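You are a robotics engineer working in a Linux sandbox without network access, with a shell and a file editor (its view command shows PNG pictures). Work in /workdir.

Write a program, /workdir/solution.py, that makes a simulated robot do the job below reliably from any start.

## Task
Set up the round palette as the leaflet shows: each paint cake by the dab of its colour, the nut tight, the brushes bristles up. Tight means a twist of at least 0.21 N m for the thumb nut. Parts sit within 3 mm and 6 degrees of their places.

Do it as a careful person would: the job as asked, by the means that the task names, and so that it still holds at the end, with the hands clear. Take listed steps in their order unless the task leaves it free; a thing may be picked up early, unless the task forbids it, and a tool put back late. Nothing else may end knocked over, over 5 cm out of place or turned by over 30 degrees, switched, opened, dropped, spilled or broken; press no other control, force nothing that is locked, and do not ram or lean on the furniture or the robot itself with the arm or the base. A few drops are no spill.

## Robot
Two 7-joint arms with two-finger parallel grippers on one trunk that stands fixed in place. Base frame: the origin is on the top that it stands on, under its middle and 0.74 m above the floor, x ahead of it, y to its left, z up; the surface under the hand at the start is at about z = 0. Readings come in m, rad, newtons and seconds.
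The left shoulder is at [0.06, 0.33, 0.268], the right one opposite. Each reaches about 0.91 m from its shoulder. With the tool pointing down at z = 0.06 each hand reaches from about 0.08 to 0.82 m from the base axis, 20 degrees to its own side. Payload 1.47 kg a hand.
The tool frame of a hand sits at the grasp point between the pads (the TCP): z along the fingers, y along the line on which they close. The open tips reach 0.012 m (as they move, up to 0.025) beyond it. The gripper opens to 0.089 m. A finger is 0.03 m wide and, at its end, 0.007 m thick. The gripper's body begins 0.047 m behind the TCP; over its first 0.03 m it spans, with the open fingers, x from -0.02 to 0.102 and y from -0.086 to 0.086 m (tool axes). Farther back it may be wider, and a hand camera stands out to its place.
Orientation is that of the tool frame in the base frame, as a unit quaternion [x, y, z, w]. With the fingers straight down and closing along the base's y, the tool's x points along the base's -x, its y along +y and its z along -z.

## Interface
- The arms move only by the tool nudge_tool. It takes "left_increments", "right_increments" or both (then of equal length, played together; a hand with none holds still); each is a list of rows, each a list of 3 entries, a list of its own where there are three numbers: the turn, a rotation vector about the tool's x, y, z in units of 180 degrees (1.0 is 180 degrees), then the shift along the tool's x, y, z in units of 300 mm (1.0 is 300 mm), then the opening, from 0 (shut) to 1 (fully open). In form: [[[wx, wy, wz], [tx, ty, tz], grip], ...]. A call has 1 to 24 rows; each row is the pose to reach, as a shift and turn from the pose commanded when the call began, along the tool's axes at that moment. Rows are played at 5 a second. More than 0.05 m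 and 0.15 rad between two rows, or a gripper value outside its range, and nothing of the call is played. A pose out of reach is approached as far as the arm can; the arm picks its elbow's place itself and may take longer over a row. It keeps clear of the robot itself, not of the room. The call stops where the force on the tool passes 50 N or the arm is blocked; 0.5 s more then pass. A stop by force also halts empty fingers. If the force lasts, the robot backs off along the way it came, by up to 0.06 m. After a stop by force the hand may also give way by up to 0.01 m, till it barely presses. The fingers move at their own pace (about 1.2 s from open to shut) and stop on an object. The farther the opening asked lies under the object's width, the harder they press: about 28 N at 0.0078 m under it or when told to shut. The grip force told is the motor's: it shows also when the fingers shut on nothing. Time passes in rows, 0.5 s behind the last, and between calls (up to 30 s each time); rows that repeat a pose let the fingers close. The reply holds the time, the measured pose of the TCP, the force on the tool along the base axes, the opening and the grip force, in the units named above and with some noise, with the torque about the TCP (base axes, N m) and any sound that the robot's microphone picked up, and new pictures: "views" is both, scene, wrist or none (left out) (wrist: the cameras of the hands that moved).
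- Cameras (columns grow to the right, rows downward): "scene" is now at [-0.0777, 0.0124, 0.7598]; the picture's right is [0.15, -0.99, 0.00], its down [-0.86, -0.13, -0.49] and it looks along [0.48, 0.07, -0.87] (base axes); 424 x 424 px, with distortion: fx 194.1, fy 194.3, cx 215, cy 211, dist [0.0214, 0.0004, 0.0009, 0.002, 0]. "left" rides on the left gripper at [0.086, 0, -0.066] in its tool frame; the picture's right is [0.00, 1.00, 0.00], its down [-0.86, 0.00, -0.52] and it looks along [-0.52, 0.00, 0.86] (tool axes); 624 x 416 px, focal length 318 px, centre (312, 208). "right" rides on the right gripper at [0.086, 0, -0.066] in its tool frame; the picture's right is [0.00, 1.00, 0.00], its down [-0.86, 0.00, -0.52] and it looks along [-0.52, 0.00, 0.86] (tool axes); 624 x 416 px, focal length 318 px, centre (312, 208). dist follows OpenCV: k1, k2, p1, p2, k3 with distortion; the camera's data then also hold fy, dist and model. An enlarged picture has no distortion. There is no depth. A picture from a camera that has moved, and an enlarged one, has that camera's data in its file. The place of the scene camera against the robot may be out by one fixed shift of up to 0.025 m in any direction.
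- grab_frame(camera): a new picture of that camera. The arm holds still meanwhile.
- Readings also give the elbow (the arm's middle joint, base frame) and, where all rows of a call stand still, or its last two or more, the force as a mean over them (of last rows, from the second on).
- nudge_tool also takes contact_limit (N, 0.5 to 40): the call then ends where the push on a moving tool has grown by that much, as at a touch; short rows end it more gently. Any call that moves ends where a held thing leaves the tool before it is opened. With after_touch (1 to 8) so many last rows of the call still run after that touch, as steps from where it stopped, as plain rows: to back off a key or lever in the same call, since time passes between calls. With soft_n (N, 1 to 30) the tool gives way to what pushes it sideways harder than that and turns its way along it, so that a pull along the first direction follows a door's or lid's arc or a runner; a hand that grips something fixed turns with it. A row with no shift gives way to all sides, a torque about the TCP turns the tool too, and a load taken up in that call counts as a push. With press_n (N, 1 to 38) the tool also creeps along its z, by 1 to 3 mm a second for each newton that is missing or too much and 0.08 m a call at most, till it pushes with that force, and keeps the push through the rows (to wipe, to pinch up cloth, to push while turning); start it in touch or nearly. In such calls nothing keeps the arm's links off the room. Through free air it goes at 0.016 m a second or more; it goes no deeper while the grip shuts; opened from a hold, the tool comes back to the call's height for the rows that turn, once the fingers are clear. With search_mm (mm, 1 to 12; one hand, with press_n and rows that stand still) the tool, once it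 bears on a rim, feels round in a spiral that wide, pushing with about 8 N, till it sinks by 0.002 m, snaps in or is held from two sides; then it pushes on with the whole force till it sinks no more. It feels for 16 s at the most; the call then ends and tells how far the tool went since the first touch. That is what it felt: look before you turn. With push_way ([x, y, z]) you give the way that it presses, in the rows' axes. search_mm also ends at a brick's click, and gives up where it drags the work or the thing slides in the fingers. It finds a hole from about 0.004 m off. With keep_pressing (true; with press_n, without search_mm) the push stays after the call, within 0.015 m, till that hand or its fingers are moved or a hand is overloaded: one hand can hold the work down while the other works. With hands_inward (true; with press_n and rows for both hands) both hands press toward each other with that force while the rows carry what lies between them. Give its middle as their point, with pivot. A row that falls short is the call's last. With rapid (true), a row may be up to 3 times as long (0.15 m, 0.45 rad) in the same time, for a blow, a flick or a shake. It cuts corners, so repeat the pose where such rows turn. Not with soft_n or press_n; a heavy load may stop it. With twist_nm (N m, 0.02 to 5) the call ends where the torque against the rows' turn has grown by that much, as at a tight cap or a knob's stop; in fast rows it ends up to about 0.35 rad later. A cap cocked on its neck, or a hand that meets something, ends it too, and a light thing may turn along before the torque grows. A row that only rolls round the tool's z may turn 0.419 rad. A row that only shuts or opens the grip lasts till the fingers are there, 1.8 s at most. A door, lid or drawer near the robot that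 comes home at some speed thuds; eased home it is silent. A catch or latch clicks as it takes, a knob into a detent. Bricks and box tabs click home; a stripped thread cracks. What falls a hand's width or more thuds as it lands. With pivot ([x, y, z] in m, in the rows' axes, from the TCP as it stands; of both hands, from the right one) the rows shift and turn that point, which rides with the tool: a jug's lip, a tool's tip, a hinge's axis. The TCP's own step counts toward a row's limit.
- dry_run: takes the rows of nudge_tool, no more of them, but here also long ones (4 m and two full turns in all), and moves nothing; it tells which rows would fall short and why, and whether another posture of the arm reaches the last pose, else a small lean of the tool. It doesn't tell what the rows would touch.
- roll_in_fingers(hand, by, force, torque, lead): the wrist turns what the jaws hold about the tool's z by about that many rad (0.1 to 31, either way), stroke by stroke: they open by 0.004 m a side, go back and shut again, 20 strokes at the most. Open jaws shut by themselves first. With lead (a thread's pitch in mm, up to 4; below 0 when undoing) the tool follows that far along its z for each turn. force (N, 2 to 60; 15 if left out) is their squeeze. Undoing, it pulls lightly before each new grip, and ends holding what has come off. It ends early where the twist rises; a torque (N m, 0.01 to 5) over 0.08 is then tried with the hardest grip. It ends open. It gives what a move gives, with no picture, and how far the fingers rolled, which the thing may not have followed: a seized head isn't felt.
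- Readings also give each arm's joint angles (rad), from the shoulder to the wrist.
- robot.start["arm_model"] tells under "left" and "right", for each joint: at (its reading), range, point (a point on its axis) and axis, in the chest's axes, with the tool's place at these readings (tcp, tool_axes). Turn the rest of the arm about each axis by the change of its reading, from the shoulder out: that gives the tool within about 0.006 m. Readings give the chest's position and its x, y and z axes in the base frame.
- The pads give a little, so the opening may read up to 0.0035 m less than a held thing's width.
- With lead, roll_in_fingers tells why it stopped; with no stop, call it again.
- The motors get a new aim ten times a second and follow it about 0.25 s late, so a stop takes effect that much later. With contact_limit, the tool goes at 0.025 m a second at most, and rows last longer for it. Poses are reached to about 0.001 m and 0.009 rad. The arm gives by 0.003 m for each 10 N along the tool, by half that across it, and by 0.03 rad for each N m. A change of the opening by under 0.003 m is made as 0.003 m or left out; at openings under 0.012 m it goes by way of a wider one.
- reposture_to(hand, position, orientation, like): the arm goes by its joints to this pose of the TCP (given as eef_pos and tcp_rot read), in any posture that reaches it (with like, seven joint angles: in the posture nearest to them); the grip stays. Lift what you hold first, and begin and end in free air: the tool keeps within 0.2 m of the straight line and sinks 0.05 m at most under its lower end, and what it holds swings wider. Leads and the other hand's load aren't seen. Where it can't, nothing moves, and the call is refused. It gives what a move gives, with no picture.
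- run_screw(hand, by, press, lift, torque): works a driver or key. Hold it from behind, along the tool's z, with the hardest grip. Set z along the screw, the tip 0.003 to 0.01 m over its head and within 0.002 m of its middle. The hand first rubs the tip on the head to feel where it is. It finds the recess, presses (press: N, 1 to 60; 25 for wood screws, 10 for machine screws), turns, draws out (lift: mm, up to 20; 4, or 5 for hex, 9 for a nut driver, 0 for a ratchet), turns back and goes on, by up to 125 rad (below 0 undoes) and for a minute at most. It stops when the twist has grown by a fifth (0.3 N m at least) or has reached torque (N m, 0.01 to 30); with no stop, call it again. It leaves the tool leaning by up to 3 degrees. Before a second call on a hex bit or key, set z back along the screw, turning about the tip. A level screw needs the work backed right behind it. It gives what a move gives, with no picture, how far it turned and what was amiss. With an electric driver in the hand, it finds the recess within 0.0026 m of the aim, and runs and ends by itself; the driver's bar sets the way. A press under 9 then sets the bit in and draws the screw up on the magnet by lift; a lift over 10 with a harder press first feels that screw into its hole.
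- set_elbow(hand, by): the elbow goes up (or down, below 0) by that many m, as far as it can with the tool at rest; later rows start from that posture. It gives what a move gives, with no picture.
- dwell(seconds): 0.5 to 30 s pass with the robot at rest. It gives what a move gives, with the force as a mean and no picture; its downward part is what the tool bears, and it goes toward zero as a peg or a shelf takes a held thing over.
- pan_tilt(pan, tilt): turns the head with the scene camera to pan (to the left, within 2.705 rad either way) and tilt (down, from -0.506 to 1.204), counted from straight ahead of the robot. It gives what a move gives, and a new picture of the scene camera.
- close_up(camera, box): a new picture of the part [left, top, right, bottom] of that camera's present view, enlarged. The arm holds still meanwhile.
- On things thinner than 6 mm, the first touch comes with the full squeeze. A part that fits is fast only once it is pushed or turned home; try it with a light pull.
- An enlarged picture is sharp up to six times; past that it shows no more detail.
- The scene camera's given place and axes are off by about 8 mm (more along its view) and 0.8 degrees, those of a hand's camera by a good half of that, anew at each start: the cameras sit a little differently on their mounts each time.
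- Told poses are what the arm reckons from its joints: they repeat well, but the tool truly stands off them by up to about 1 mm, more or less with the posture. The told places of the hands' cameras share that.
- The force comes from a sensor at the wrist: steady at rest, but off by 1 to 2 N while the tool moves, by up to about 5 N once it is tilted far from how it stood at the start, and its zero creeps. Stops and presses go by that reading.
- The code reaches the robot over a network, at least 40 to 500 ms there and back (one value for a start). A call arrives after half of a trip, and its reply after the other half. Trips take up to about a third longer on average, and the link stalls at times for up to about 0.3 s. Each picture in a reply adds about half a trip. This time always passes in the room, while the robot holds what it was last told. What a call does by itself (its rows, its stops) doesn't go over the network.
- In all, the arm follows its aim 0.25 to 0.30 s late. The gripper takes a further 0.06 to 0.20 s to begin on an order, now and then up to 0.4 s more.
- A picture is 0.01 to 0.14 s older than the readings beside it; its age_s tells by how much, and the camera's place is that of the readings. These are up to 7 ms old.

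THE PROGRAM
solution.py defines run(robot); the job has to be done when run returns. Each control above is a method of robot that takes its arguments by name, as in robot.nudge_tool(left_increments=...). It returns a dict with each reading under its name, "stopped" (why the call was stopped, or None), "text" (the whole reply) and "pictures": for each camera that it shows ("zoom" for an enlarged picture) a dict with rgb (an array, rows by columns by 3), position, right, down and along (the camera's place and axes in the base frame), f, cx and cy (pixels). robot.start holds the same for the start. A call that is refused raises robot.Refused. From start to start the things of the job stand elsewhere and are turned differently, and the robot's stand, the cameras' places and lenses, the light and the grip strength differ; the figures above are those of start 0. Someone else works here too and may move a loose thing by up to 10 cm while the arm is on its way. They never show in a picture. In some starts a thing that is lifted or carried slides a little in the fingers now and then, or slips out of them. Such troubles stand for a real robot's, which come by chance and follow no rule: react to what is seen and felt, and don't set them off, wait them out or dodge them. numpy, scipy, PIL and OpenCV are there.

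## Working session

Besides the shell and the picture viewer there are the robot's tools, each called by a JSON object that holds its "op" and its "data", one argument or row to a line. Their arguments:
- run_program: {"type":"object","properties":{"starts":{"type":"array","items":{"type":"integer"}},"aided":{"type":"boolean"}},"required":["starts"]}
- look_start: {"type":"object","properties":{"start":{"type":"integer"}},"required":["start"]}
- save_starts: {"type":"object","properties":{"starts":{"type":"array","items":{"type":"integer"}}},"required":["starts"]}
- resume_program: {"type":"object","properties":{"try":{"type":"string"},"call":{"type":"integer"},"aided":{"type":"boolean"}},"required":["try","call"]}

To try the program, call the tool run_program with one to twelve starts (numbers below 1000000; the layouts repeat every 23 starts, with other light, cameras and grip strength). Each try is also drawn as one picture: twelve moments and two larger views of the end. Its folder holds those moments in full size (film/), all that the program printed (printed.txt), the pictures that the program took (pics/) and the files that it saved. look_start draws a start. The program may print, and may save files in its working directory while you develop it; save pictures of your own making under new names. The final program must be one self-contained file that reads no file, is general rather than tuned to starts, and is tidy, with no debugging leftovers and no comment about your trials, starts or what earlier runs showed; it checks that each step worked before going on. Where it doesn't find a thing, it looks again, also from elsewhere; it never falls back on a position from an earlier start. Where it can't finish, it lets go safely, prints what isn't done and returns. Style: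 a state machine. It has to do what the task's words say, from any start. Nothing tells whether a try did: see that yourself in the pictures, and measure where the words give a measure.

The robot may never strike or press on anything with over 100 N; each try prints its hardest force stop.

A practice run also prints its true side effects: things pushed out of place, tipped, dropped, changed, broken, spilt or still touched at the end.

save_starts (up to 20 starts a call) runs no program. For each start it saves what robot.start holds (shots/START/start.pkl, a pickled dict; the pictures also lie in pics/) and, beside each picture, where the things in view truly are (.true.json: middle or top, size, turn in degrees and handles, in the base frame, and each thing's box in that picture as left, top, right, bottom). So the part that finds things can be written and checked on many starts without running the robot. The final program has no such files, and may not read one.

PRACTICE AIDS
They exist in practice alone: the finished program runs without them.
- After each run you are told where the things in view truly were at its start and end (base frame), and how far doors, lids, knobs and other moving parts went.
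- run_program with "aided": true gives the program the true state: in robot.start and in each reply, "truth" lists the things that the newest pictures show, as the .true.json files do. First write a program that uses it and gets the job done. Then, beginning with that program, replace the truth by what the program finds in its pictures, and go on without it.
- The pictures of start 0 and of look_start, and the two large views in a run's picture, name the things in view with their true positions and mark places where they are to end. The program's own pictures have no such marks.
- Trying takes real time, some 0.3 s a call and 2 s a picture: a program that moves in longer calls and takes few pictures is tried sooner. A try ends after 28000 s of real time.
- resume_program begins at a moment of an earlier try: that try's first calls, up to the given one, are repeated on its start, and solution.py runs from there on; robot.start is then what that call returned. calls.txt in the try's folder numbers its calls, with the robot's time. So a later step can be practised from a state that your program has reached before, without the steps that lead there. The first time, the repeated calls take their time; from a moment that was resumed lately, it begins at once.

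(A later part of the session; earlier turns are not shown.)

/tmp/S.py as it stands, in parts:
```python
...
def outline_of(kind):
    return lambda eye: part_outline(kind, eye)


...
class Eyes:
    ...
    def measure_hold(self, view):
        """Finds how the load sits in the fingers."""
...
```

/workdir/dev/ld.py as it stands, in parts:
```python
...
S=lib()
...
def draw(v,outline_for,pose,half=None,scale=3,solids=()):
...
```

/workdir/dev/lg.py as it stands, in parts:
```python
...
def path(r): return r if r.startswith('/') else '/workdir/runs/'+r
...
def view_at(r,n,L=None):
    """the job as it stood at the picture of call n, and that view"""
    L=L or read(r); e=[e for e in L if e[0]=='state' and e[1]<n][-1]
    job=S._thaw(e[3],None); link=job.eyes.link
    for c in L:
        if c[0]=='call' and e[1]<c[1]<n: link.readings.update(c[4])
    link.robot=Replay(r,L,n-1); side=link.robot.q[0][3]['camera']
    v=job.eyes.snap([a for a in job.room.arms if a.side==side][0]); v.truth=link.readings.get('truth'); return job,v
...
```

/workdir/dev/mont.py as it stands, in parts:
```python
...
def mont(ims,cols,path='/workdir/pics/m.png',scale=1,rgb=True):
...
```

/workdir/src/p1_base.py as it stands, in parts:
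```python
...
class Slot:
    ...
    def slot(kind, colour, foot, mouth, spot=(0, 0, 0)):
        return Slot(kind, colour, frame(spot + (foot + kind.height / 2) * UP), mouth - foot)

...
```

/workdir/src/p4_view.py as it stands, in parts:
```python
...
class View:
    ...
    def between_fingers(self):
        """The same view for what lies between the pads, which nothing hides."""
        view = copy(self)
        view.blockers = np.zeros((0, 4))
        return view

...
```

{"op": "run_program", "data": {
  "starts": [0,1,3,5],
  "aided": true
}}

```text
start 0: the program ran to its end; ended at 719 s after 433 calls; force stops 0; side effects: none; picture: runs/016_start0/film.png
truly, at the start (base frame, m): palette dish middle [0.388, 0.033, 0.05], turned -98.0 degrees; yellow paint cake middle [0.39, 0.241, 0.01], turned 20.0 degrees; orange paint cake middle [0.125, 0.108, 0.01], turned -143.0 degrees; red paint cake middle [0.234, -0.248, 0.01], turned 59.0 degrees; pink paint cake middle [0.324, -0.257, 0.01], turned -90.0 degrees; purple paint cake middle [0.489, -0.209, 0.01], turned -101.0 degrees; blue paint cake middle [0.288, -0.182, 0.01], turned -101.0 degrees; teal paint cake middle [0.375, 0.304, 0.01], turned 174.0 degrees; green paint cake middle [0.189, -0.081, 0.01], turned -164.0 degrees; beige paint cake middle [0.201, 0.273, 0.01], turned -155.0 degrees; brown paint cake middle [0.283, 0.315, 0.01], turned -99.0 degrees; grey paint cake middle [0.36, -0.165, 0.01], turned -113.0 degrees; black paint cake middle [0.196, 0.174, 0.01], turned -94.0 degrees; brush plate middle [0.571, 0.357, 0.007], turned -165.0 degrees; brush plate middle [0.489, 0.334, 0.007], turned -82.0 degrees; spacer sleeve middle [0.418, -0.185, 0.025],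 turned 86.0 degrees
truly, at the end (base frame, m): palette dish middle [0.388, 0.033, 0.05], turned -98.0 degrees; yellow paint cake middle [0.482, 0.021, 0.022], turned 7.0 degrees; orange paint cake middle [0.463, -0.025, 0.022], turned -108.0 degrees; red paint cake middle [0.423, -0.055, 0.022], turned -149.0 degrees; pink paint cake middle [0.375, -0.061, 0.022], turned 162.0 degrees; purple paint cake middle [0.329, -0.042, 0.022], turned 67.0 degrees; blue paint cake middle [0.3, -0.003, 0.022], turned -87.0 degrees; teal paint cake middle [0.293, 0.046, 0.022], turned 26.0 degrees; green paint cake middle [0.312, 0.092, 0.022], turned 31.0 degrees; beige paint cake middle [0.352, 0.121, 0.022], turned -102.0 degrees; brown paint cake middle [0.401, 0.128, 0.022], turned -126.0 degrees; grey paint cake middle [0.446, 0.108, 0.022], turned 60.0 degrees; black paint cake middle [0.476, 0.069, 0.022], turned 157.0 degrees; brush plate middle [0.571, 0.357, 0.007], turned -165.0 degrees; brush plate middle [0.388, 0.033, 0.019], turned -98.0 degrees; spacer sleeve middle [0.388, 0.033, 0.051], turned 105.0 degrees
grasp: the fingers have not got the yellow paint cake
approach: the yellow paint cake is not where it was
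verify: the spacer sleeve does not sit in its place
search: the spacer sleeve is not to be found
search: the spacer sleeve is not to be found
search: the spacer sleeve is not to be found
search: the spacer sleeve is not to be found
DEV STOP
calls 433 sim 719 real 970 cpu 98

start 1: the program ran to its end; ended at 692 s after 417 calls; force stops 0; side effects: none; picture: runs/016_start1/film.png
truly, at the start (base frame, m): palette dish middle [0.32, 0.084, 0.05], turned -82.0 degrees; yellow paint cake middle [0.396, 0.284, 0.01], turned -80.0 degrees; orange paint cake middle [0.109, 0.161, 0.01], turned -78.0 degrees; red paint cake middle [0.227, -0.204, 0.01], turned -59.0 degrees; pink paint cake middle [0.296, -0.209, 0.01], turned -108.0 degrees; purple paint cake middle [0.362, -0.218, 0.01], turned -45.0 degrees; blue paint cake middle [0.317, -0.139, 0.01], turned -65.0 degrees; teal paint cake middle [0.363, 0.363, 0.01], turned -104.0 degrees; green paint cake middle [0.083, -0.154, 0.01], turned 169.0 degrees; beige paint cake middle [0.164, 0.363, 0.01], turned 57.0 degrees; brown paint cake middle [0.177, 0.288, 0.01], turned 70.0 degrees; grey paint cake middle [0.395, -0.133, 0.01], turned -57.0 degrees; black paint cake middle [0.306, 0.299, 0.01], turned -94.0 degrees; brush plate middle [0.519, 0.087, 0.007], turned 91.0 degrees; brush plate middle [0.485, 0.336, 0.007], turned -22.0 degrees; spacer sleeve middle [0.233, -0.143, 0.025], turned 143.0 degrees
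truly, at the end (base frame, m): palette dish middle [0.32, 0.084, 0.05], turned -82.0 degrees; yellow paint cake middle [0.415, 0.098, 0.022], turned 169.0 degrees; orange paint cake middle [0.409, 0.049, 0.022], turned -102.0 degrees; red paint cake middle [0.379, 0.011, 0.022], turned 90.0 degrees; pink paint cake middle [0.334, -0.01, 0.022], turned 62.0 degrees; purple paint cake middle [0.286, -0.004, 0.022], turned -17.0 degrees; blue paint cake middle [0.245, 0.026, 0.022], turned -96.0 degrees; teal paint cake middle [0.226, 0.07, 0.022], turned 165.0 degrees; green paint cake middle [0.231, 0.12, 0.022], turned 158.0 degrees; beige paint cake middle [0.261, 0.159, 0.022], turned 66.0 degrees; brown paint cake middle [0.306, 0.179, 0.022], turned 97.0 degrees; grey paint cake middle [0.355, 0.173, 0.022], turned -148.0 degrees; black paint cake middle [0.395, 0.143, 0.022], turned 95.0 degrees; brush plate middle [0.519, 0.087, 0.007], turned 91.0 degrees; brush plate middle [0.32, 0.085, 0.019], turned -82.0 degrees; spacer sleeve middle [0.321, 0.083, 0.051], turned 92.0 degrees
verify: the spacer sleeve does not sit in its place
search: the spacer sleeve is not to be found
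search: the spacer sleeve is not to be found
search: the spacer sleeve is not to be found
search: the spacer sleeve is not to be found
DEV STOP
calls 417 sim 692 real 904 cpu 98

start 3: the program ran to its end; ended at 729 s after 437 calls; force stops 0; side effects: none; picture: runs/016_start3/film.png
truly, at the start (base frame, m): palette dish middle [0.344, 0.176, 0.05], turned -89.0 degrees; yellow paint cake middle [0.453, 0.354, 0.01], turned -73.0 degrees; orange paint cake middle [0.162, 0.358, 0.01], turned -113.0 degrees; red paint cake middle [0.135, -0.155, 0.01], turned 81.0 degrees; pink paint cake middle [0.145, 0.024, 0.01], turned -45.0 degrees; purple paint cake middle [0.375, -0.087, 0.01], turned -107.0 degrees; blue paint cake middle [0.309, -0.006, 0.01], turned -78.0 degrees; teal paint cake middle [0.382, 0.353, 0.01], turned 180.0 degrees; green paint cake middle [0.191, -0.068, 0.01], turned 19.0 degrees; beige paint cake middle [0.092, 0.424, 0.01], turned -137.0 degrees; brown paint cake middle [0.268, 0.434, 0.01], turned -86.0 degrees; grey paint cake middle [0.369, -0.002, 0.01], turned -101.0 degrees; black paint cake middle [0.262, 0.371, 0.01], turned -116.0 degrees; brush plate middle [0.359, 0.428, 0.007], turned -135.0 degrees; brush plate middle [0.497, 0.505, 0.007], turned 139.0 degrees; spacer sleeve middle [0.457, -0.076, 0.025], turned -62.0 degrees
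truly, at the end (base frame, m): palette dish middle [0.339, 0.171, 0.05], turned -91.0 degrees; yellow paint cake middle [0.434, 0.169, 0.022], turned -92.0 degrees; orange paint cake middle [0.42, 0.121, 0.022], turned -149.0 degrees; red paint cake middle [0.386, 0.087, 0.022], turned -138.0 degrees; pink paint cake middle [0.338, 0.076, 0.022], turned 138.0 degrees; purple paint cake middle [0.291, 0.089, 0.022], turned 170.0 degrees; blue paint cake middle [0.256, 0.125, 0.022], turned 159.0 degrees; teal paint cake middle [0.245, 0.173, 0.022], turned -159.0 degrees; green paint cake middle [0.259, 0.22, 0.022], turned 54.0 degrees; beige paint cake middle [0.294, 0.255, 0.022], turned 166.0 degrees; brown paint cake middle [0.342, 0.266, 0.022], turned -127.0 degrees; grey paint cake middle [0.389, 0.252, 0.022], turned 41.0 degrees; black paint cake middle [0.423, 0.216, 0.022], turned -176.0 degrees; brush plate middle [0.359, 0.428, 0.007], turned -135.0 degrees; brush plate middle [0.34, 0.171, 0.019], turned 89.0 degrees; spacer sleeve middle [0.34, 0.172, 0.051], turned 126.0 degrees
align: the dish is not where it was
grasp: the fingers have not got the black paint cake
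approach: the black paint cake is not where it was
verify: the spacer sleeve does not sit in its place
search: the spacer sleeve is not to be found
search: the spacer sleeve is not to be found
search: the spacer sleeve is not to be found
search: the spacer sleeve is not to be found
DEV STOP
calls 437 sim 728 real 993 cpu 100

start 5: the program ran to its end; ended at 698 s after 411 calls; force stops 0; side effects: none; picture: runs/016_start5/film.png
truly, at the start (base frame, m): palette dish middle [0.389, 0.166, 0.05], turned -88.0 degrees; yellow paint cake middle [0.391, 0.364, 0.01], turned -79.0 degrees; orange paint cake middle [0.199, 0.357, 0.01], turned 165.0 degrees; red paint cake middle [0.257, -0.029, 0.01], turned -75.0 degrees; pink paint cake middle [0.29, -0.127, 0.01], turned -128.0 degrees; purple paint cake middle [0.382, -0.069, 0.01], turned -105.0 degrees; blue paint cake middle [0.314, -0.011, 0.01], turned -90.0 degrees; teal paint cake middle [0.379, 0.428, 0.01], turned -98.0 degrees; green paint cake middle [0.119, 0.024, 0.01], turned -82.0 degrees; brown paint cake middle [0.31, 0.433, 0.01], turned -97.0 degrees; grey paint cake middle [0.403, -0.01, 0.01], turned -89.0 degrees; black paint cake middle [0.329, 0.353, 0.01], turned -95.0 degrees; brush plate middle [0.49, 0.356, 0.007], turned 96.0 degrees; brush plate middle [0.487, 0.457, 0.007], turned -59.0 degrees; spacer sleeve middle [0.164, -0.05, 0.025], turned 146.0 degrees; class brush middle [0.345, 0.586, 0.018], turned -84.0 degrees
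truly, at the end (base frame, m): palette dish middle [0.389, 0.166, 0.05], turned -88.0 degrees; yellow paint cake middle [0.484, 0.169, 0.022], turned 63.0 degrees; orange paint cake middle [0.473, 0.121, 0.022], turned 87.0 degrees; red paint cake middle [0.439, 0.085, 0.022], turned -57.0 degrees; pink paint cake middle [0.392, 0.071, 0.022], turned 94.0 degrees; purple paint cake middle [0.344, 0.082, 0.022], turned -64.0 degrees; blue paint cake middle [0.307, 0.116, 0.022], turned 126.0 degrees; teal paint cake middle [0.293, 0.163, 0.022], turned -140.0 degrees; green paint cake middle [0.305, 0.211, 0.022], turned 142.0 degrees; beige paint cake middle [0.339, 0.248, 0.022], turned 135.0 degrees; brown paint cake middle [0.386, 0.262, 0.022], turned -96.0 degrees; grey paint cake middle [0.434, 0.25, 0.022], turned -47.0 degrees; black paint cake middle [0.47, 0.216, 0.022], turned 23.0 degrees; brush plate middle [0.49, 0.356, 0.007], turned 96.0 degrees; brush plate middle [0.389, 0.166, 0.019], turned -88.0 degrees; spacer sleeve middle [0.388, 0.165, 0.051], turned -6.0 degrees
verify: the spacer sleeve does not sit in its place
search: the spacer sleeve is not to be found
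search: the spacer sleeve is not to be found
search: the spacer sleeve is not to be found
search: the spacer sleeve is not to be found
DEV STOP
calls 411 sim 698 real 920 cpu 94
```

```bash
cd /workdir && python dev/ins.py 016_start0 016_start3 2>&1 | cut -c1-220; python dev/lg.py 016_start0 | grep -n -B12 -A22 "RECOVER" | head -90
```

```text
016_start0
  59 pink pa r0 dish err [0.7, 0.7] part err [-0.1, 0.9, 0.9] hold [1.9, 0.2, -0.3] [-0.2, -1.4, 0.0] | end [-0.1, 0.2, 0.9] stop RELEA | true ([-0.5, -0.7, 0.5], 0) CHO
  75 red pai r1 dish err [1.2, 1.0] part err [0.7, 0.8, 0.4] hold [1.6, 0.1, 0.5] [0.3, -0.2, 0.4] | end [-1.2, -0.2, 0.1] stop RELEA | true ([-2.3, -1.1, 0.5], 0) CHO
  94 orange  r0 dish err [1.5, 0.5] part err [0.5, 0.4, -0.1] hold [0.2, 0.2, -0.3] [-0.1, -0.8, -0.0] | end [-1.0, 0.3, 0.4]  RELEA | true ([-1.5, -0.1, 0.5], 0) CHO
 125 yellow  l0 dish err [0.1, 2.5] part err [0.3, 1.1, 0.4] hold [1.4, 0.2, 0.2] [-0.0, -0.9, -0.0] | end [-0.4, -0.2, 0.3] stop RELEA | true ([-0.1, -1.1, 0.5], 0) CHO
 141 green p l0 dish err [-1.0, 1.5] part err [-0.0, 0.8, 0.2] hold [-0.3, 0.2, -0.4] [-0.1, -0.5, -0.0] | end [0.5, -0.3, 0.2] stop RELEA | true ([-0.3, -1.1, 0.5], 0) CHO
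 157 teal pa l0 dish err [-1.2, 0.9] part err [0.2, 1.0, 0.0] hold [0.8, 0.3, -0.1] [-0.1, -0.1, -0.0] | end [0.4, -0.2, 0.2]  RELEA | true ([0.2, -1.4, 0.5], 0) CHO
 175 blue pa r0 dish err [-0.1, -0.0] part err [0.6, 0.1, -0.3] hold [1.5, 0.2, -0.3] [-0.3, -0.1, -0.0] | end [0.4, 0.4, 0.3]  RELEA | true ([0.1, -0.1, 0.5], 0) CHO
 191 purple  r0 dish err [-0.4, 1.3] part err [0.1, 0.4, 0.1] hold [0.1, 0.3, 0.2] [0.7, -0.7, 0.0] | end [0.1, -0.3, 0.2] stop RELEA | true ([-0.5, -1.2, 0.5], 0) CHO
 209 black p l1 dish err [0.2, 1.7] part err [0.3, 1.0, 0.4] hold [0.1, 0.3, -0.2] [0.3, 0.6, 0.4] | end [-0.1, -0.3, 0.1] stop RELEA | true ([-0.2, -1.4, 0.5], 0) CHO
 225 grey pa l0 dish err [-0.1, 2.1] part err [0.1, 0.0, 0.4] hold [1.0, 0.3, 0.2] [-0.1, -1.5, -0.0] | end [0.1, -0.8, 0.2] stop RELEA | true ([-0.4, -1.9, 0.5], 0) CHO
 241 brown p l1 dish err [-1.0, 1.8] part err [0.0, 0.9, 0.4] hold [0.7, 0.2, -0.2] [-0.0, -0.2, -0.0] | end [0.3, -0.1, 0.2] stop RELEA | true ([0.5, -0.8, 0.5], 0) CHO
 257 beige p l2 dish err [-0.9, 1.0] part err [-0.3, -0.4, 0.7] hold [1.3, 0.2, -0.6] [-0.3, -1.2, 0.3] | end [0.4, -0.3, 0.1] stop RELEA | true ([0.9, -0.9, 0.5], 0) CHO
 273 brush p l0 dish err [0.3, 2.0] part err [0.9, 0.6, -1.6] hold [-2.0, 0.2, 0.9] [-0.2, -0.5, -0.4] | end [0.0, -1.9, -1.9] stop RELEA | true ([-0.3, -2.0, 0.0], 0) CHO
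 292 spacer  r0 dish err [0.4, 0.7] part err [-1.4, -0.6, -2.3] hold [-2.6, 0.2, 2.5] [-0.3, 1.2, 0.0] | end [-1.3, -0.4, -6.9] stop RELEA | true ([-0.4, -0.7, 0.0], 0) REC
016_start3
  61 pink pa l0 dish err [0.6, -1.0] part err [-0.4, 0.4, -0.4] hold [0.2, 0.4, -0.3] [0.2, -0.6, 0.0] | end [-0.4, 0.3, -0.1] stop RELEA | true ([0.2, -0.0, 0.5], 0) CHO
  80 red pai r1 dish err [1.7, -0.8] part err [0.3, 0.1, -0.3] hold [-1.1, 0.0, 0.2] [0.3, 0.1, 0.4] | end [-0.6, 0.5, 0.2]  RELEA | true ([-0.9, 0.1, 0.5], 0) CHO
 103 orange  l4 dish err [1.6, -1.3] part err [-0.8, 0.2, -1.0] hold [0.0, 0.5, 0.8] [0.1, -0.8, -0.3] | end [-5.6, -5.7, -1.1]  RELEA | true ([-4.9, -5.1, 0.5], 0) CHO
 120 yellow  l0 dish err [1.0, 0.3] part err [-0.4, -0.0, -0.2] hold [0.3, 0.5, -0.1] [0.2, -0.4, 0.0] | end [-5.5, -2.7, -0.3]  RELEA | true ([-5.0, -2.5, 0.5], 0) CHO
 138 green p l1 dish err [1.2, 0.5] part err [0.2, 0.7, 0.3] hold [0.3, 0.4, 0.8] [-0.1, -0.8, -0.1] | end [0.2, 0.0, -0.2] stop RELEA | true ([-0.0, -0.8, 0.5], 0) CHO
 154 teal pa l0 dish err [1.1, -0.5] part err [0.4, -1.0, -0.8] hold [-0.0, 0.5, 0.4] [0.3, -0.7, 0.0] | end [0.3, -0.2, -0.5]  RELEA | true ([-0.1, 0.3, 0.5], 0) CHO
 170 blue pa l0 dish err [0.5, -1.0] part err [-0.1, -0.3, -0.2] hold [-0.4, 0.5, 1.1] [0.3, -1.6, 0.0] | end [-0.3, 0.3, -0.2] stop RELEA | true ([-0.1, 0.4, 0.5], 0) CHO
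 186 purple  l0 dish err [1.1, -1.4] part err [-0.5, -1.2, -0.1] hold [0.1, 0.5, 0.8] [0.2, -0.5, -0.0] | end [-0.3, 0.3, -0.4] stop RELEA | true ([0.2, 0.6, 0.5], 0) CHO
 216 black p l1 dish err [1.7, 0.5] part err [-0.7, 1.1, 0.4] hold [1.3, 0.4, 0.6] [0.2, -1.4, 0.3] | end [-0.5, 0.2, 0.0] stop RELEA | true ([-1.1, -1.0, 0.5], 0) CHO
 232 grey pa l0 dish err [1.6, 0.8] part err [0.2, -0.1, -0.2] hold [-0.0, 0.5, 0.9] [0.0, -0.5, -0.0] | end [-0.0, -0.5, -0.3]  RELEA | true ([-1.2, -0.8, 0.5], 0) CHO
 248 brown p l1 dish err [1.4, 0.9] part err [0.2, 1.1, 0.1] hold [1.2, 0.4, 0.9] [0.2, -1.3, 0.3] | end [-0.3, -0.4, 0.1]  RELEA | true ([-0.5, -0.9, 0.5], 0) CHO
 264 beige p l4 dish err [0.2, -0.3] part err [0.7, -1.1, -0.3] hold [0.8, 0.5, -0.1] [0.2, -0.5, -0.4] | end [0.3, -0.4, -0.6]  RELEA | true ([-0.1, 0.7, 0.5], 0) CHO
 280 brush p l0 dish err [1.3, -0.3] part err [0.2, -0.1, -2.1] hold [-0.7, 0.6, 2.7] [-0.2, -0.6, 0.5] | end [-0.1, -0.0, -1.9]  RELEA | true ([-0.3, 0.3, -0.0], 0) CHO
 301 spacer  l0 dish err [1.2, -0.7] part err [-0.9, -2.6, -2.5] hold [-1.1, 0.6, 3.5] [0.1, 0.9, -0.0] | end [-0.7, -0.1, -1.7]  RELEA | true ([-0.2, 1.7, -0.0], 0) REC
124-99 pic right
125--- CHOOSE orange paint cake t=178
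126--- APPROACH yellow paint cake t=178
127-100 repos r   [506.1, -410.5, 291.6] F [-0.2, 0.1, 0.3] w 0.0462 0.0 
128-101 repos r   [229.5, -658.4, 369.8] F [-0.4, -0.4, 0.1] w 0.0462 0.0 
129-102 nudge l 1r g51.8  [229.9, 659.9, 369.6] F [0.0, -0.1, -0.3] w 0.0522 0.0 
130-103 repos l   [391.4, 241.8, 147.3] F [0.1, 0.1, 0.0] w 0.0522 0.0 
131-104 pic left
132--- GRASP yellow paint cake t=187
133-105 nudge l 2r g51.8  [389.9, 241.9, 92.2] F [-0.1, -0.2, -0.4] w 0.0522 0.1 
134-106 nudge l 2r g51.8 {'contact_limit': 5} [389.5, 241.3, 31.8] F [0.0, -0.4, -0.3] w 0.0522 0.1 
135-107 nudge l 1r g29.8  [389.5, 241.4, 31.9] F [-0.1, -0.1, -0.2] w 0.03 0.1 
136:-- RECOVER yellow paint cake t=193
137-108 nudge l 1r g46.8  [389.5, 241.4, 31.8] F [0.0, -0.3, -0.2] w 0.0466 0.0 
138-109 nudge l 6r g46.8  [389.6, 241.5, 138.8] F [-0.1, 0.2, -0.2] w 0.0466 0.0 
139--- CHOOSE yellow paint cake t=196
140--- APPROACH yellow paint cake t=196
141-110 nudge l 1r g51.8  [389.8, 241.6, 139.3] F [0.0, 0.0, -0.2] w 0.0522 0.0 
142-111 repos l   [390.5, 241.2, 147.4] F [0.2, -0.2, -0.1] w 0.0522 0.1 
143-112 pic left
144:-- RECOVER yellow paint cake t=202
145-113 nudge l 1r g61.2  [390.2, 241.6, 147.3] F [0.0, 0.0, -0.3] w 0.0607 0.0 
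146-114 nudge l 1r g61.2  [390.4, 241.4, 167.3] F [0.0, -0.2, -0.3] w 0.0607 0.0 
147--- CHOOSE yellow paint cake t=205
148--- APPROACH yellow paint cake t=205
149-115 nudge l 1r g51.8  [390.4, 242.1, 167.5] F [0.0, -0.1, -0.3] w 0.0522 0.2 
150-116 repos l   [459.3, 245.1, 146.9] F [-0.2, 0.0, -0.2] w 0.0522 0.0 
151-117 pic left
152--- GRASP yellow paint cake t=207
153-118 nudge l 2r g51.8  [459.0, 244.8, 92.2] F [-0.4, -0.3, -0.1] w 0.0522 0.0 
154-119 nudge l 2r g51.8 {'contact_limit': 5} [458.4, 244.9, 32.2] F [0.0, -0.2, -0.2] w 0.0522 0.1 
155-120 nudge l 1r g29.8  [458.5, 244.9, 32.4] F [0.0, -0.3, -0.1] w 0.0377 24.6 
156-121 nudge l 6r g29.8  [458.5, 245.2, 147.3] F [0.1, -0.5, -0.9] w 0.0377 24.5 
157--- CARRY yellow paint cake t=216
158-122 repos l   [482.6, 18.4, 146.5] F [-0.1, -0.3, -0.5] w 0.0377 24.2 
159--- ALIGN yellow paint cake t=217
160-123 pic left
161-124 nudge l 5r g29.8  [484.3, 25.1, 61.2] F [0.0, -0.2, -0.3] w 0.0377 24.4 
162-125 pic left
163--- INSERT yellow paint cake t=219
164-126 nudge l 1r g29.8  [484.0, 22.7, 56.0] F [-0.2, -0.2, -0.3] w 0.0377 24.8 
165-127 nudge l 2r g29.8 {'contact_limit': 8} [483.0, 23.1, 44.5] F [0.4, -0.8, 0.3] w 0.0377 24.2 stopped in row 2 : the force on the tool changed by as much as was ask
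166--- RELEASE yellow paint cake t=222
--
411-293 nudge r 1r g15.0  [391.4, 33.8, 157.8] F [-0.1, -0.6, -0.5] w 0.0211 16.6 
412-294 nudge r 9r g15.0 {'contact_limit': 8} [391.6, 33.8, 139.6] F [-0.3, -0.5, -0.6] w 0.0211 16.7 stopped in row 4 : the force on the tool changed by as much as was ask
413-295 nudge r 2r g15.0 {'press_n': 10, 'search_mm': 4, 'push_way': [0.021, 0.006, 1.0]} [389.7, 33.1, 72.6] F [-0.4, -0.5, 0.1] w 0.0211 16.6 stopped in row 2 : it sank and bears again, or is held from two sides;
414--- RELEASE spacer sleeve t=493
415-296 nudge r 1r g32.0  [389.8, 33.1, 72.5] F [-0.1, -0.2, -0.3] w 0.0314 0.0 
416-297 nudge r 6r g32.0  [392.0, 33.5, 183.9] F [-0.1, 0.0, -0.2] w 0.0314 0.1 
417--- VERIFY spacer sleeve t=496
418-298 pic right
419-299 repos r   [374.3, -10.4, 220.5] F [0.0, -0.4, -0.9] w 0.0314 0.1 
420-300 pic right
421-301 repos r   [374.5, 78.1, 220.8] F [-0.2, -0.3, -0.5] w 0.0314 0.0 
422-302 pic right
423:-- RECOVER spacer sleeve t=505
424-303 nudge r 1r g40.4  [374.4, 78.1, 220.9] F [-0.5, -0.1, -0.2] w 0.0407 0.0 
425-304 nudge r 1r g40.4  [374.4, 77.9, 240.4] F [0.0, -0.4, -0.4] w 0.0407 0.2 
426--- CHOOSE spacer sleeve t=507
427--- SEARCH spacer sleeve t=507
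428-305 repos r   [501.7, -134.2, 289.5] F [0.0, -0.2, -0.5] w 0.0407 0.0 
429-306 repos r   [231.1, -659.9, 370.0] F [0.0, -0.1, -0.5] w 0.0407 0.1 
430-307 repos l   [369.4, 92.1, 206.7] F [-0.1, -0.1, 0.3] w 0.0651 0.1 
431-308 pic left
432-309 repos l   [450.7, 33.8, 206.7] F [-0.3, -0.3, 0.1] w 0.0651 0.0 
433-310 pic left
434-311 repos l   [208.2, 0.6, 379.1] F [-0.5, -0.6, -0.9] w 0.0651 0.1 
435-312 pic left
436-313 repos l   [459.2, 33.5, 378.5] F [-0.2, -0.5, -0.9] w 0.0651 0.1 
437-314 pic left
438-315 repos l   [246.6, 83.9, 413.1] F [0.0, -0.6, -0.8] w 0.0651 0.1 
439-316 repos l   [29.9, 165.4, 377.4] F [0.1, -0.5, -0.5] w 0.0651 0.1 
440-317 pic left
441-318 repos l   [210.6, 315.1, 378.0] F [0.2, -1.0, -0.8] w 0.0651 0.0 
442-319 pic left
443-320 repos l   [460.1, 434.2, 378.2] F [-0.3, -0.8, -0.5] w 0.0651 0.0 
444-321 pic left
445-322 repos l   [234.7, 573.4, 378.5] F [-0.2, -0.9, 0.3] w 0.0651 0.1 
--
448-325 repos r   [355.4, -106.2, 378.2] F [0.2, -0.6, -0.3] w 0.0407 0.0 
449-326 pic right
450-327 repos r   [515.2, -205.1, 378.4] F [0.1, -0.7, -0.1] w 0.0407 0.0 
451-328 pic right
452-329 repos r   [210.7, -165.0, 378.5] F [-0.1, -0.2, -0.5] w 0.0407 0.0 
453-330 pic right
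454-331 repos r   [266.6, -485.4, 378.3] F [0.5, -0.9, 0.2] w 0.0407 0.1 
455-332 pic right
456-333 repos r   [459.6, -565.8, 378.6] F [0.0, -0.7, 0.3] w 0.0407 0.0 
457-334 pic right
```

```bash
cd /workdir && python dev/lg.py 016_start3 88 125 | cut -c1-260; python dev/lg.py 016_start3 198 207 | cut -c1-200;  python dev/ins.py 016_start1 016_start5 2>&1 | cut -c1-220
```

```text
88 nudge l 1r g51.8  [230.3, 660.5, 369.2] F [-0.2, -0.2, 0.1] w 0.0517 0.0 
89 repos l   [170.1, 361.7, 151.1] F [-0.3, 0.0, 0.9] w 0.0517 0.0 
90 pic left
-- GRASP orange paint cake t=155
91 nudge l 2r g51.8  [169.7, 359.7, 96.4] F [-0.5, 0.1, 1.1] w 0.0517 0.0 
92 nudge l 2r g51.8 {'contact_limit': 5} [169.8, 360.1, 36.3] F [-0.4, 0.1, 1.0] w 0.0517 0.2 
93 nudge l 1r g29.8  [169.7, 360.1, 36.3] F [-0.3, 0.1, 1.3] w 0.0376 22.0 
94 nudge l 6r g29.8  [169.9, 360.2, 151.8] F [-0.3, 0.1, 0.4] w 0.0376 21.5 
-- CARRY orange paint cake t=164
95 repos l   [436.2, 132.8, 151.3] F [-0.3, 0.1, 0.5] w 0.0376 21.6 
-- ALIGN orange paint cake t=166
96 pic left
-- RECOVER orange paint cake t=166
97 nudge l 1r g29.8  [437.1, 131.5, 170.6] F [-0.3, 0.0, 0.6] w 0.0376 21.7 
-- CARRY orange paint cake t=168
98 repos l   [392.3, 175.1, 220.8] F [-0.2, -0.1, -0.1] w 0.0376 22.2 
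99 pic left
100 repos l   [435.7, 127.5, 152.1] F [-0.5, 0.6, 0.7] w 0.0376 21.5 
-- ALIGN orange paint cake t=172
101 pic left
102 nudge l 5r g29.8  [436.0, 127.0, 65.6] F [-0.5, 0.4, 0.7] w 0.0376 21.4 
103 pic left
-- INSERT orange paint cake t=174
104 nudge l 1r g29.8  [436.3, 127.0, 61.2] F [-0.6, 0.5, 0.6] w 0.0376 21.8 
105 nudge l 2r g29.8 {'contact_limit': 8} [435.7, 126.7, 52.7] F [-2.8, 1.5, 1.7] w 0.0376 21.6 stopped in row 2 : the force on the tool changed by as much as was ask
106 nudge l 2r g29.8 {'press_n': 10, 'search_mm': 4, 'push_way': [0.553, -0.004, 0.833]} [431.3, 121.8, 48.0] F [3.4, 5.6, 5.1] w 0.0376 21.9 
-- RELEASE orange paint cake t=194
107 nudge l 1r g46.8  [431.3, 121.9, 47.9] F [-0.6, 0.4, 0.9] w 0.0464 0.1 
108 nudge l 6r g46.8  [433.9, 125.4, 149.4] F [-0.6, 0.4, 0.8] w 0.0464 0.0 
-- VERIFY orange paint cake t=197
109 pic left
-- CHOOSE orange paint cake t=197
-- APPROACH yellow paint cake t=197
110 nudge l 1r g51.8  [433.8, 125.5, 149.3] F [-0.7, 0.4, 0.8] w 0.0517 0.1 
111 repos l   [454.4, 354.5, 147.1] F [-0.3, -0.2, 0.0] w 0.0517 0.0 
112 pic left
-- GRASP yellow paint cake t=202
113 nudge l 2r g51.8  [453.9, 354.2, 91.7] F [-0.4, -0.2, -0.2] w 0.0517 0.2 
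114 nudge l 2r g51.8 {'contact_limit': 5} [453.8, 354.1, 31.6] F [-0.4, 0.0, 0.1] w 0.0517 0.0 
115 nudge l 1r g29.8  [453.8, 354.2, 31.8] F [-0.2, -0.1, 0.2] w 0.0376 21.8 
116 nudge l 6r g29.8  [454.2, 354.7, 147.0] F [-0.2, 0.0, -0.4] w 0.0376 21.7 
-- CARRY yellow paint cake t=211
117 repos l   [438.7, 171.8, 147.0] F [-0.2, -0.1, -0.4] w 0.0376 22.3 
-- ALIGN yellow paint cake t=213
118 pic left
119 nudge l 5r g29.8  [440.5, 170.9, 61.3] F [-0.3, -0.1, -0.3] w 0.0376 21.5 
120 pic left
-- INSERT yellow paint cake t=216
121 nudge l 1r g29.8  [439.9, 171.1, 56.8] F [-0.2, 0.0, -0.3] w 0.0376 22.2 
122 nudge l 2r g29.8 {'contact_limit': 8} [439.4, 171.4, 47.8] F [-0.3, -0.1, -0.2] w 0.0376 22.2 stopped in row 2 : the force on the tool changed by as much as was ask
123 nudge l 2r g29.8 {'press_n': 10, 'search_mm': 4, 'push_way': [-0.007, -0.003, 1.0]} [434.0, 168.6, 43.7] F [11.0, 2.3, 3.5] w 0.0376 21.7 
-- RELEASE yellow paint cake t=235
124 nudge l 1r g46.8  [434.0, 168.6, 43.6] F [-0.4, -0.1, 0.0] w 0.0464 0.1 
125 nudge l 6r g46.8  [433.6, 170.0, 141.5] F [-0.1, -0.2, 0.2] w 0.0464 0.1 
-- VERIFY yellow paint cake t=239
198 nudge l 1r g29.8  [263.3, 371.6, 35.7] F [-0.1, 0.0, 0.2] w 0.0296 0.0 
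-- RECOVER black paint cake t=349
199 nudge l 1r g46.8  [263.3, 371.6, 35.7] F [0.0, 0.0, 0.4] w 0.0468 0.1 
200 nudge l 6r g46.8  [263.6, 371.6, 141.5] F [-0.4, -0.3, 0.0] w 0.0468 0.1 
-- CHOOSE black paint cake t=352
-- APPROACH black paint cake t=352
201 nudge l 1r g51.8  [263.8, 371.8, 141.9] F [-0.1, -0.1, 0.2] w 0.0517 0.0 
202 repos l   [264.2, 370.7, 151.2] F [-0.2, 0.3, 0.4] w 0.0517 0.0 
203 pic left
-- RECOVER black paint cake t=360
204 nudge l 1r g60.7  [264.1, 370.8, 151.0] F [-0.2, 0.2, 0.2] w 0.0609 0.1 
205 nudge l 1r g60.7  [264.2, 371.3, 170.6] F [-0.3, 0.2, 0.3] w 0.0609 0.0 
-- CHOOSE black paint cake t=362
-- APPROACH black paint cake t=362
206 nudge l 1r g51.8  [264.0, 371.2, 170.6] F [-0.3, 0.3, 0.3] w 0.0517 0.1 
207 repos l   [221.4, 415.7, 150.9] F [-0.2, 0.2, 0.5] w 0.0517 0.1 
016_start1
  59 pink pa r0 dish err [0.4, 0.3] part err [-0.1, 0.2, 0.2] hold [0.1, 0.1, -0.1] [-0.3, -0.5, -0.0] | end [-0.0, 0.2, 0.1] stop RELEA | true ([-0.2, -0.3, 0.5], 0) CHO
  75 red pai r1 dish err [-0.2, 0.6] part err [-0.1, -0.6, 0.2] hold [0.9, 0.1, 0.6] [0.2, -0.2, 0.3] | end [-0.2, 0.3, 0.3] stop RELEA | true ([-0.3, 0.5, 0.5], 0) CHO
  94 orange  l2 dish err [0.3, -0.8] part err [-0.3, -0.1, -1.0] hold [1.0, -0.2, 0.3] [0.1, -0.5, -0.2] | end [-0.1, 0.6, -0.7]  RELEA | true ([0.1, 0.2, 0.5], 0) CHO
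 110 yellow  l0 dish err [0.3, 0.3] part err [0.1, -0.4, -0.5] hold [1.2, -0.2, 0.1] [-0.3, -0.1, 0.0] | end [0.4, -0.3, -0.0] stop RELEA | true ([0.7, 0.1, 0.5], 0) CHO
 128 green p r1 dish err [-0.2, 1.2] part err [0.3, -0.0, 0.7] hold [0.8, 0.1, 0.4] [-0.2, 0.3, -0.3] | end [-0.1, -0.7, 0.2]  RELEA | true ([-0.5, -0.2, 0.5], 0) CHO
 147 teal pa l0 dish err [0.0, 0.7] part err [0.1, -0.1, -0.5] hold [-0.4, -0.1, -0.0] [0.2, 0.0, -0.0] | end [-0.2, -0.2, -0.2] stop RELEA | true ([-0.1, -0.5, 0.5], 0) CHO
 165 blue pa r0 dish err [-0.0, 0.6] part err [0.9, -0.4, 0.6] hold [-0.6, 0.2, 0.2] [0.2, -0.3, 0.0] | end [0.1, -0.2, -0.2] stop RELEA | true ([-0.5, 0.5, 0.5], 0) CHO
 181 purple  r0 dish err [0.3, 0.4] part err [-1.0, 0.3, -0.0] hold [0.7, 0.2, 0.0] [0.1, -0.2, 0.0] | end [-0.1, -0.1, -0.0] stop RELEA | true ([0.6, -0.1, 0.5], 0) CHO
 199 black p l0 dish err [0.9, -0.1] part err [-0.3, 0.2, -0.7] hold [-0.4, -0.1, 0.2] [0.1, -0.7, 0.0] | end [-0.4, 0.3, -0.4]  RELEA | true ([-0.1, -0.2, 0.5], 0) CHO
 215 grey pa l0 dish err [-0.0, 0.6] part err [-0.1, -0.0, -0.4] hold [0.3, -0.2, 0.9] [-0.3, -0.8, 0.0] | end [-0.1, -0.1, -0.2] stop RELEA | true ([-0.2, 0.2, 0.5], 0) CHO
 231 brown p l4 dish err [-0.4, 1.3] part err [-1.1, -0.2, 0.3] hold [1.0, -0.1, 0.1] [0.1, -0.6, -0.3] | end [-0.0, -0.8, -0.4]  RELEA | true ([0.6, -0.2, 0.5], 0) CHO
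 247 beige p l4 dish err [-0.8, 1.1] part err [-0.2, 0.1, -0.7] hold [1.5, -0.1, -0.9] [0.0, -0.6, -0.1] | end [0.4, -0.7, -0.3] stop RELEA | true ([0.9, -0.4, 0.5], 0) CHO
 263 brush p l0 dish err [-0.4, 0.4] part err [0.4, -0.6, -2.0] hold [-0.9, -0.2, 1.4] [0.3, -0.1, 0.1] | end [0.2, -0.3, -1.7]  RELEA | true ([0.4, 0.6, 0.0], 0) CHO
 279 spacer  l0 dish err [-0.2, 0.2] part err [-2.1, 1.3, -2.9] hold [-1.9, -0.1, 2.2] [-0.3, 0.9, 0.0] | end [-1.0, 0.1, -1.8]  RELEA | true ([1.2, -1.2, 0.0], 0) REC
016_start5
  58 pink pa r0 dish err [0.3, 0.0] part err [-0.4, 0.3, 0.6] hold [0.5, -0.3, -0.0] [-0.2, -1.3, 0.2] | end [0.1, -0.1, 0.1] stop RELEA | true ([-0.3, -0.1, 0.5], 0) CHO
  74 red pai r0 dish err [0.6, 0.1] part err [-0.2, -0.1, -0.3] hold [-0.3, -0.3, -0.2] [0.1, -0.5, -0.0] | end [-1.2, -0.3, -0.5]  RELEA | true ([-0.8, -0.5, 0.5], 0) CHO
  93 orange  l4 dish err [0.4, 0.2] part err [0.6, 0.8, -1.0] hold [0.9, -0.1, -0.0] [0.0, -0.9, -0.1] | end [-0.1, 0.2, -0.4]  RELEA | true ([-0.0, -1.2, 0.5], 0) CHO
 109 yellow  l0 dish err [-0.1, 0.3] part err [0.6, 0.5, -0.2] hold [-0.2, -0.1, 0.2] [-0.2, -0.3, 0.0] | end [0.4, -0.5, -0.2]  RELEA | true ([0.1, 0.2, 0.5], 0) CHO
 125 green p l0 dish err [-0.2, 0.4] part err [0.8, -0.1, 0.1] hold [-0.9, -0.1, 0.8] [-0.1, -0.2, -0.0] | end [0.6, 0.2, -0.7] stop RELEA | true ([-0.0, -0.2, 0.5], 0) CHO
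 141 teal pa l0 dish err [-1.2, 0.2] part err [0.8, 0.6, -0.7] hold [0.7, -0.1, 0.4] [0.1, -1.1, -0.0] | end [1.0, 0.1, -0.5]  RELEA | true ([0.2, -0.5, 0.5], 0) CHO
 157 blue pa l0 dish err [-0.7, -0.5] part err [0.5, -0.1, -0.8] hold [-0.3, -0.1, 0.2] [-0.2, -0.3, -0.0] | end [0.6, -0.1, -0.6] stop RELEA | true ([-0.3, 0.2, 0.5], 0) CHO
 173 purple  l0 dish err [-0.6, -0.2] part err [-0.3, 0.0, -0.5] hold [0.0, -0.1, 0.2] [-0.2, 0.0, 0.0] | end [0.4, 0.3, -0.5] stop RELEA | true ([0.7, -0.2, 0.5], 0) CHO
 190 black p l0 dish err [0.1, 1.0] part err [0.5, -0.1, -1.0] hold [0.3, -0.1, 0.3] [0.2, -0.1, -0.0] | end [-0.5, -0.7, -0.3] stop RELEA | true ([-0.0, -0.8, 0.5], 0) CHO
 206 grey pa l0 dish err [-0.4, 1.3] part err [0.3, -0.3, 0.3] hold [-0.4, -0.1, 0.2] [-0.3, -0.3, -0.0] | end [0.1, -0.6, -0.5] stop RELEA | true ([0.1, -0.8, 0.5], 0) CHO
 222 brown p l0 dish err [-0.5, 1.1] part err [-0.3, 0.3, -1.0] hold [0.5, -0.1, 0.3] [-0.1, -0.6, -0.0] | end [0.1, -0.3, -0.5] stop RELEA | true ([0.2, -0.1, 0.5], 0) CHO
 238 beige p l4 dish err [-0.8, 0.8] part err [-0.7, -0.5, 0.2] hold [1.1, -0.0, -0.3] [0.0, -0.5, -0.1] | end [0.0, -0.2, -0.5]  RELEA | true ([0.7, 0.3, 0.5], 0) CHO
 255 brush p l0 dish err [-0.2, 0.6] part err [-0.2, -0.4, -2.8] hold [-1.7, -0.1, 2.0] [0.0, -0.3, 0.1] | end [0.2, -0.2, -1.4]  RELEA | true ([0.2, -0.6, 0.0], 0) CHO
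 271 spacer  l0 dish err [-0.3, 0.3] part err [1.6, 2.3, -3.5] hold [-3.2, -0.1, 3.0] [-0.3, 1.1, 0.0] | end [0.6, 0.9, -1.6]  RELEA | true ([-0.7, -1.3, 0.0], 0) REC
```

```bash
cd /workdir && python dev/lg.py 016_start0 264 297 | cut -c1-200; cat > /tmp/a.py <<'E'
import sys; sys.path[:0]=['/workdir/dev']
from lg import *
ims=[]
for r,ns in (('016_start0',(271,273,290,292,298)),):
    for n in ns:
        job,v=view_at(r,n); arm=v.arm; part=job.part
        print([t for t in v.truth if t['name']==str(part)][:1])
        if arm.load:
            job.eyes.measure_hold(v); pose=v.tool@arm.hold
        else: pose=job.room.dish@job.slot.pose
        im=draw(v.between_fingers(),S.outline_of(part.kind),pose,scale=4 if part.kind is not S.PLATE else 2.5)
        ims.append(cv2.resize(im,(500,500)))
mont(ims,3) if 0 else cv2.imwrite('/workdir/pics/m.png',np.vstack([np.hstack(ims[:3]),np.hstack(ims[3:]+[ims[0]*0])])[...,::-1])
E
python /tmp/a.py; cat dev/mont.py
```

```text
264 repos l   [490.3, 326.8, 143.9] F [-0.2, -0.6, -0.3] w 0.0703 0.0 
265 pic left
-- GRASP brush plate t=438
266 nudge l 2r g70.0  [490.0, 325.8, 88.3] F [-0.1, -0.4, -0.2] w 0.0703 0.1 
267 nudge l 2r g70.0 {'contact_limit': 5} [489.8, 325.6, 28.0] F [-0.2, -0.6, -0.5] w 0.0703 0.0 
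268 nudge l 1r g48.0  [489.8, 325.6, 28.1] F [0.0, -0.5, -0.1] w 0.0559 27.3 
269 nudge l 6r g48.0  [489.8, 325.3, 143.5] F [-0.2, -0.4, -0.8] w 0.0559 27.3 
-- CARRY brush plate t=447
270 repos l   [385.3, 24.6, 158.6] F [-0.5, -0.7, -0.7] w 0.0559 27.0 
-- ALIGN brush plate t=449
271 pic left
272 nudge l 1r g48.0  [387.6, 25.8, 139.4] F [-0.1, -0.5, -0.6] w 0.0559 27.2 
273 pic left
-- INSERT brush plate t=451
274 nudge l 1r g48.0  [387.6, 25.7, 135.1] F [-0.4, -0.6, -0.8] w 0.0559 27.6 
275 nudge l 10r g48.0 {'contact_limit': 8} [387.5, 25.6, 117.5] F [-0.5, -0.9, 0.1] w 0.0559 27.6 stopped in row 3 : the force on the tool changed by as much as was ask
276 nudge l 2r g48.0 {'press_n': 10, 'search_mm': 4, 'push_way': [-0.522, 0.007, 0.853]} [386.8, 24.0, 40.0] F [-0.6, 0.0, 0.8] w 0.0559 27.3 stopped in row 2 : it sank and bears again, or is held fro
-- RELEASE brush plate t=460
277 nudge l 1r g65.0  [386.8, 24.0, 39.9] F [-0.2, -0.6, -0.5] w 0.0651 0.2 
278 nudge l 6r g65.0  [386.9, 26.3, 159.8] F [0.1, -0.1, -0.5] w 0.0651 0.0 
-- VERIFY brush plate t=463
279 pic left
-- CHOOSE brush plate t=463
-- APPROACH spacer sleeve t=463
280 repos l   [480.7, 201.6, 236.1] F [0.2, -0.2, -0.2] w 0.0651 0.0 
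281 repos l   [228.6, 660.2, 369.5] F [-0.3, 0.0, -0.1] w 0.0651 0.1 
282 nudge r 1r g37.0  [229.6, -660.0, 369.4] F [-0.2, -0.3, -0.5] w 0.0366 0.0 
283 repos r   [417.1, -182.7, 165.6] F [0.0, -0.6, -0.4] w 0.0366 0.0 
284 pic right
-- GRASP spacer sleeve t=472
285 nudge r 2r g37.0  [418.2, -184.8, 110.3] F [0.0, -0.8, -0.6] w 0.0366 0.1 
286 nudge r 2r g37.0 {'contact_limit': 5} [418.8, -184.8, 50.7] F [-0.1, -0.4, -0.1] w 0.0366 0.0 
287 nudge r 1r g15.0  [418.8, -184.8, 50.8] F [0.0, -0.6, 0.0] w 0.0211 17.0 
288 nudge r 6r g15.0  [418.0, -184.3, 166.7] F [-0.2, -0.7, -0.6] w 0.0211 16.4 
-- CARRY spacer sleeve t=480
289 repos r   [387.0, 36.1, 180.1] F [-0.3, 0.0, -0.6] w 0.0211 16.1 
-- ALIGN spacer sleeve t=482
290 pic right
291 nudge r 1r g15.0  [392.7, 33.1, 164.1] F [-0.3, -0.4, -0.6] w 0.0211 16.7 
292 pic right
-- INSERT spacer sleeve t=483
293 nudge r 1r g15.0  [391.4, 33.8, 157.8] F [-0.1, -0.6, -0.5] w 0.0211 16.6 
294 nudge r 9r g15.0 {'contact_limit': 8} [391.6, 33.8, 139.6] F [-0.3, -0.5, -0.6] w 0.0211 16.7 stopped in row 4 : the force on the tool changed by as much as was ask
295 nudge r 2r g15.0 {'press_n': 10, 'search_mm': 4, 'push_way': [0.021, 0.006, 1.0]} [389.7, 33.1, 72.6] F [-0.4, -0.5, 0.1] w 0.0211 16.6 stopped in row 2 : it sank and bears again, or is held from 
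-- RELEASE spacer sleeve t=493
296 nudge r 1r g32.0  [389.8, 33.1, 72.5] F [-0.1, -0.2, -0.3] w 0.0314 0.0 
297 nudge r 6r g32.0  [392.0, 33.5, 183.9] F [-0.1, 0.0, -0.2] w 0.0314 0.1 
-- VERIFY spacer sleeve t=496
[{'name': 'brush plate', 'centre': [0.571, 0.357, 0.007], 'size': [0.056, 0.056, 0.014], 'yaw': -165.0, 'tilt': 0, 'foot_top_z': [0.0, 0.014]}]
[{'name': 'brush plate', 'centre': [0.571, 0.357, 0.007], 'size': [0.056, 0.056, 0.014], 'yaw': -165.0, 'tilt': 0, 'foot_top_z': [0.0, 0.014]}]
[{'name': 'spacer sleeve', 'centre': [0.387, 0.036, 0.155], 'size': [0.023, 0.023, 0.05], 'yaw': 104.0, 'tilt': 0, 'foot_top_z': [0.13, 0.18]}]
[{'name': 'spacer sleeve', 'centre': [0.391, 0.034, 0.138], 'size': [0.023, 0.023, 0.05], 'yaw': 104.0, 'tilt': 1, 'foot_top_z': [0.113, 0.163]}]
[{'name': 'spacer sleeve', 'centre': [0.388, 0.033, 0.051], 'size': [0.023, 0.023, 0.05], 'yaw': 105.0, 'tilt': 0, 'foot_top_z': [0.026, 0.076]}]
import cv2,numpy as np
def mont(ims,cols,path='/workdir/pics/m.png',scale=1,rgb=True):
    ims=[np.ascontiguousarray(i[...,::-1] if rgb and i.ndim==3 else i) for i in ims]
    ims=[cv2.cvtColor(i,cv2.COLOR_GRAY2BGR) if i.ndim==2 else i for i in ims]
    if scale!=1: ims=[cv2.resize(i,None,fx=scale,fy=scale,interpolation=cv2.INTER_CUBIC if scale>1 else cv2.INTER_AREA) for i in ims]
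    H=max(i.shape[0] for i in ims);W=max(i.shape[1] for i in ims)
    rows=(len(ims)+cols-1)//cols
    o=np.zeros((rows*H,cols*W,3),np.uint8)
    for k,i in enumerate(ims): o[k//cols*H:k//cols*H+i.shape[0],k%cols*W:k%cols*W+i.shape[1]]=i
    cv2.imwrite(path,o)
```

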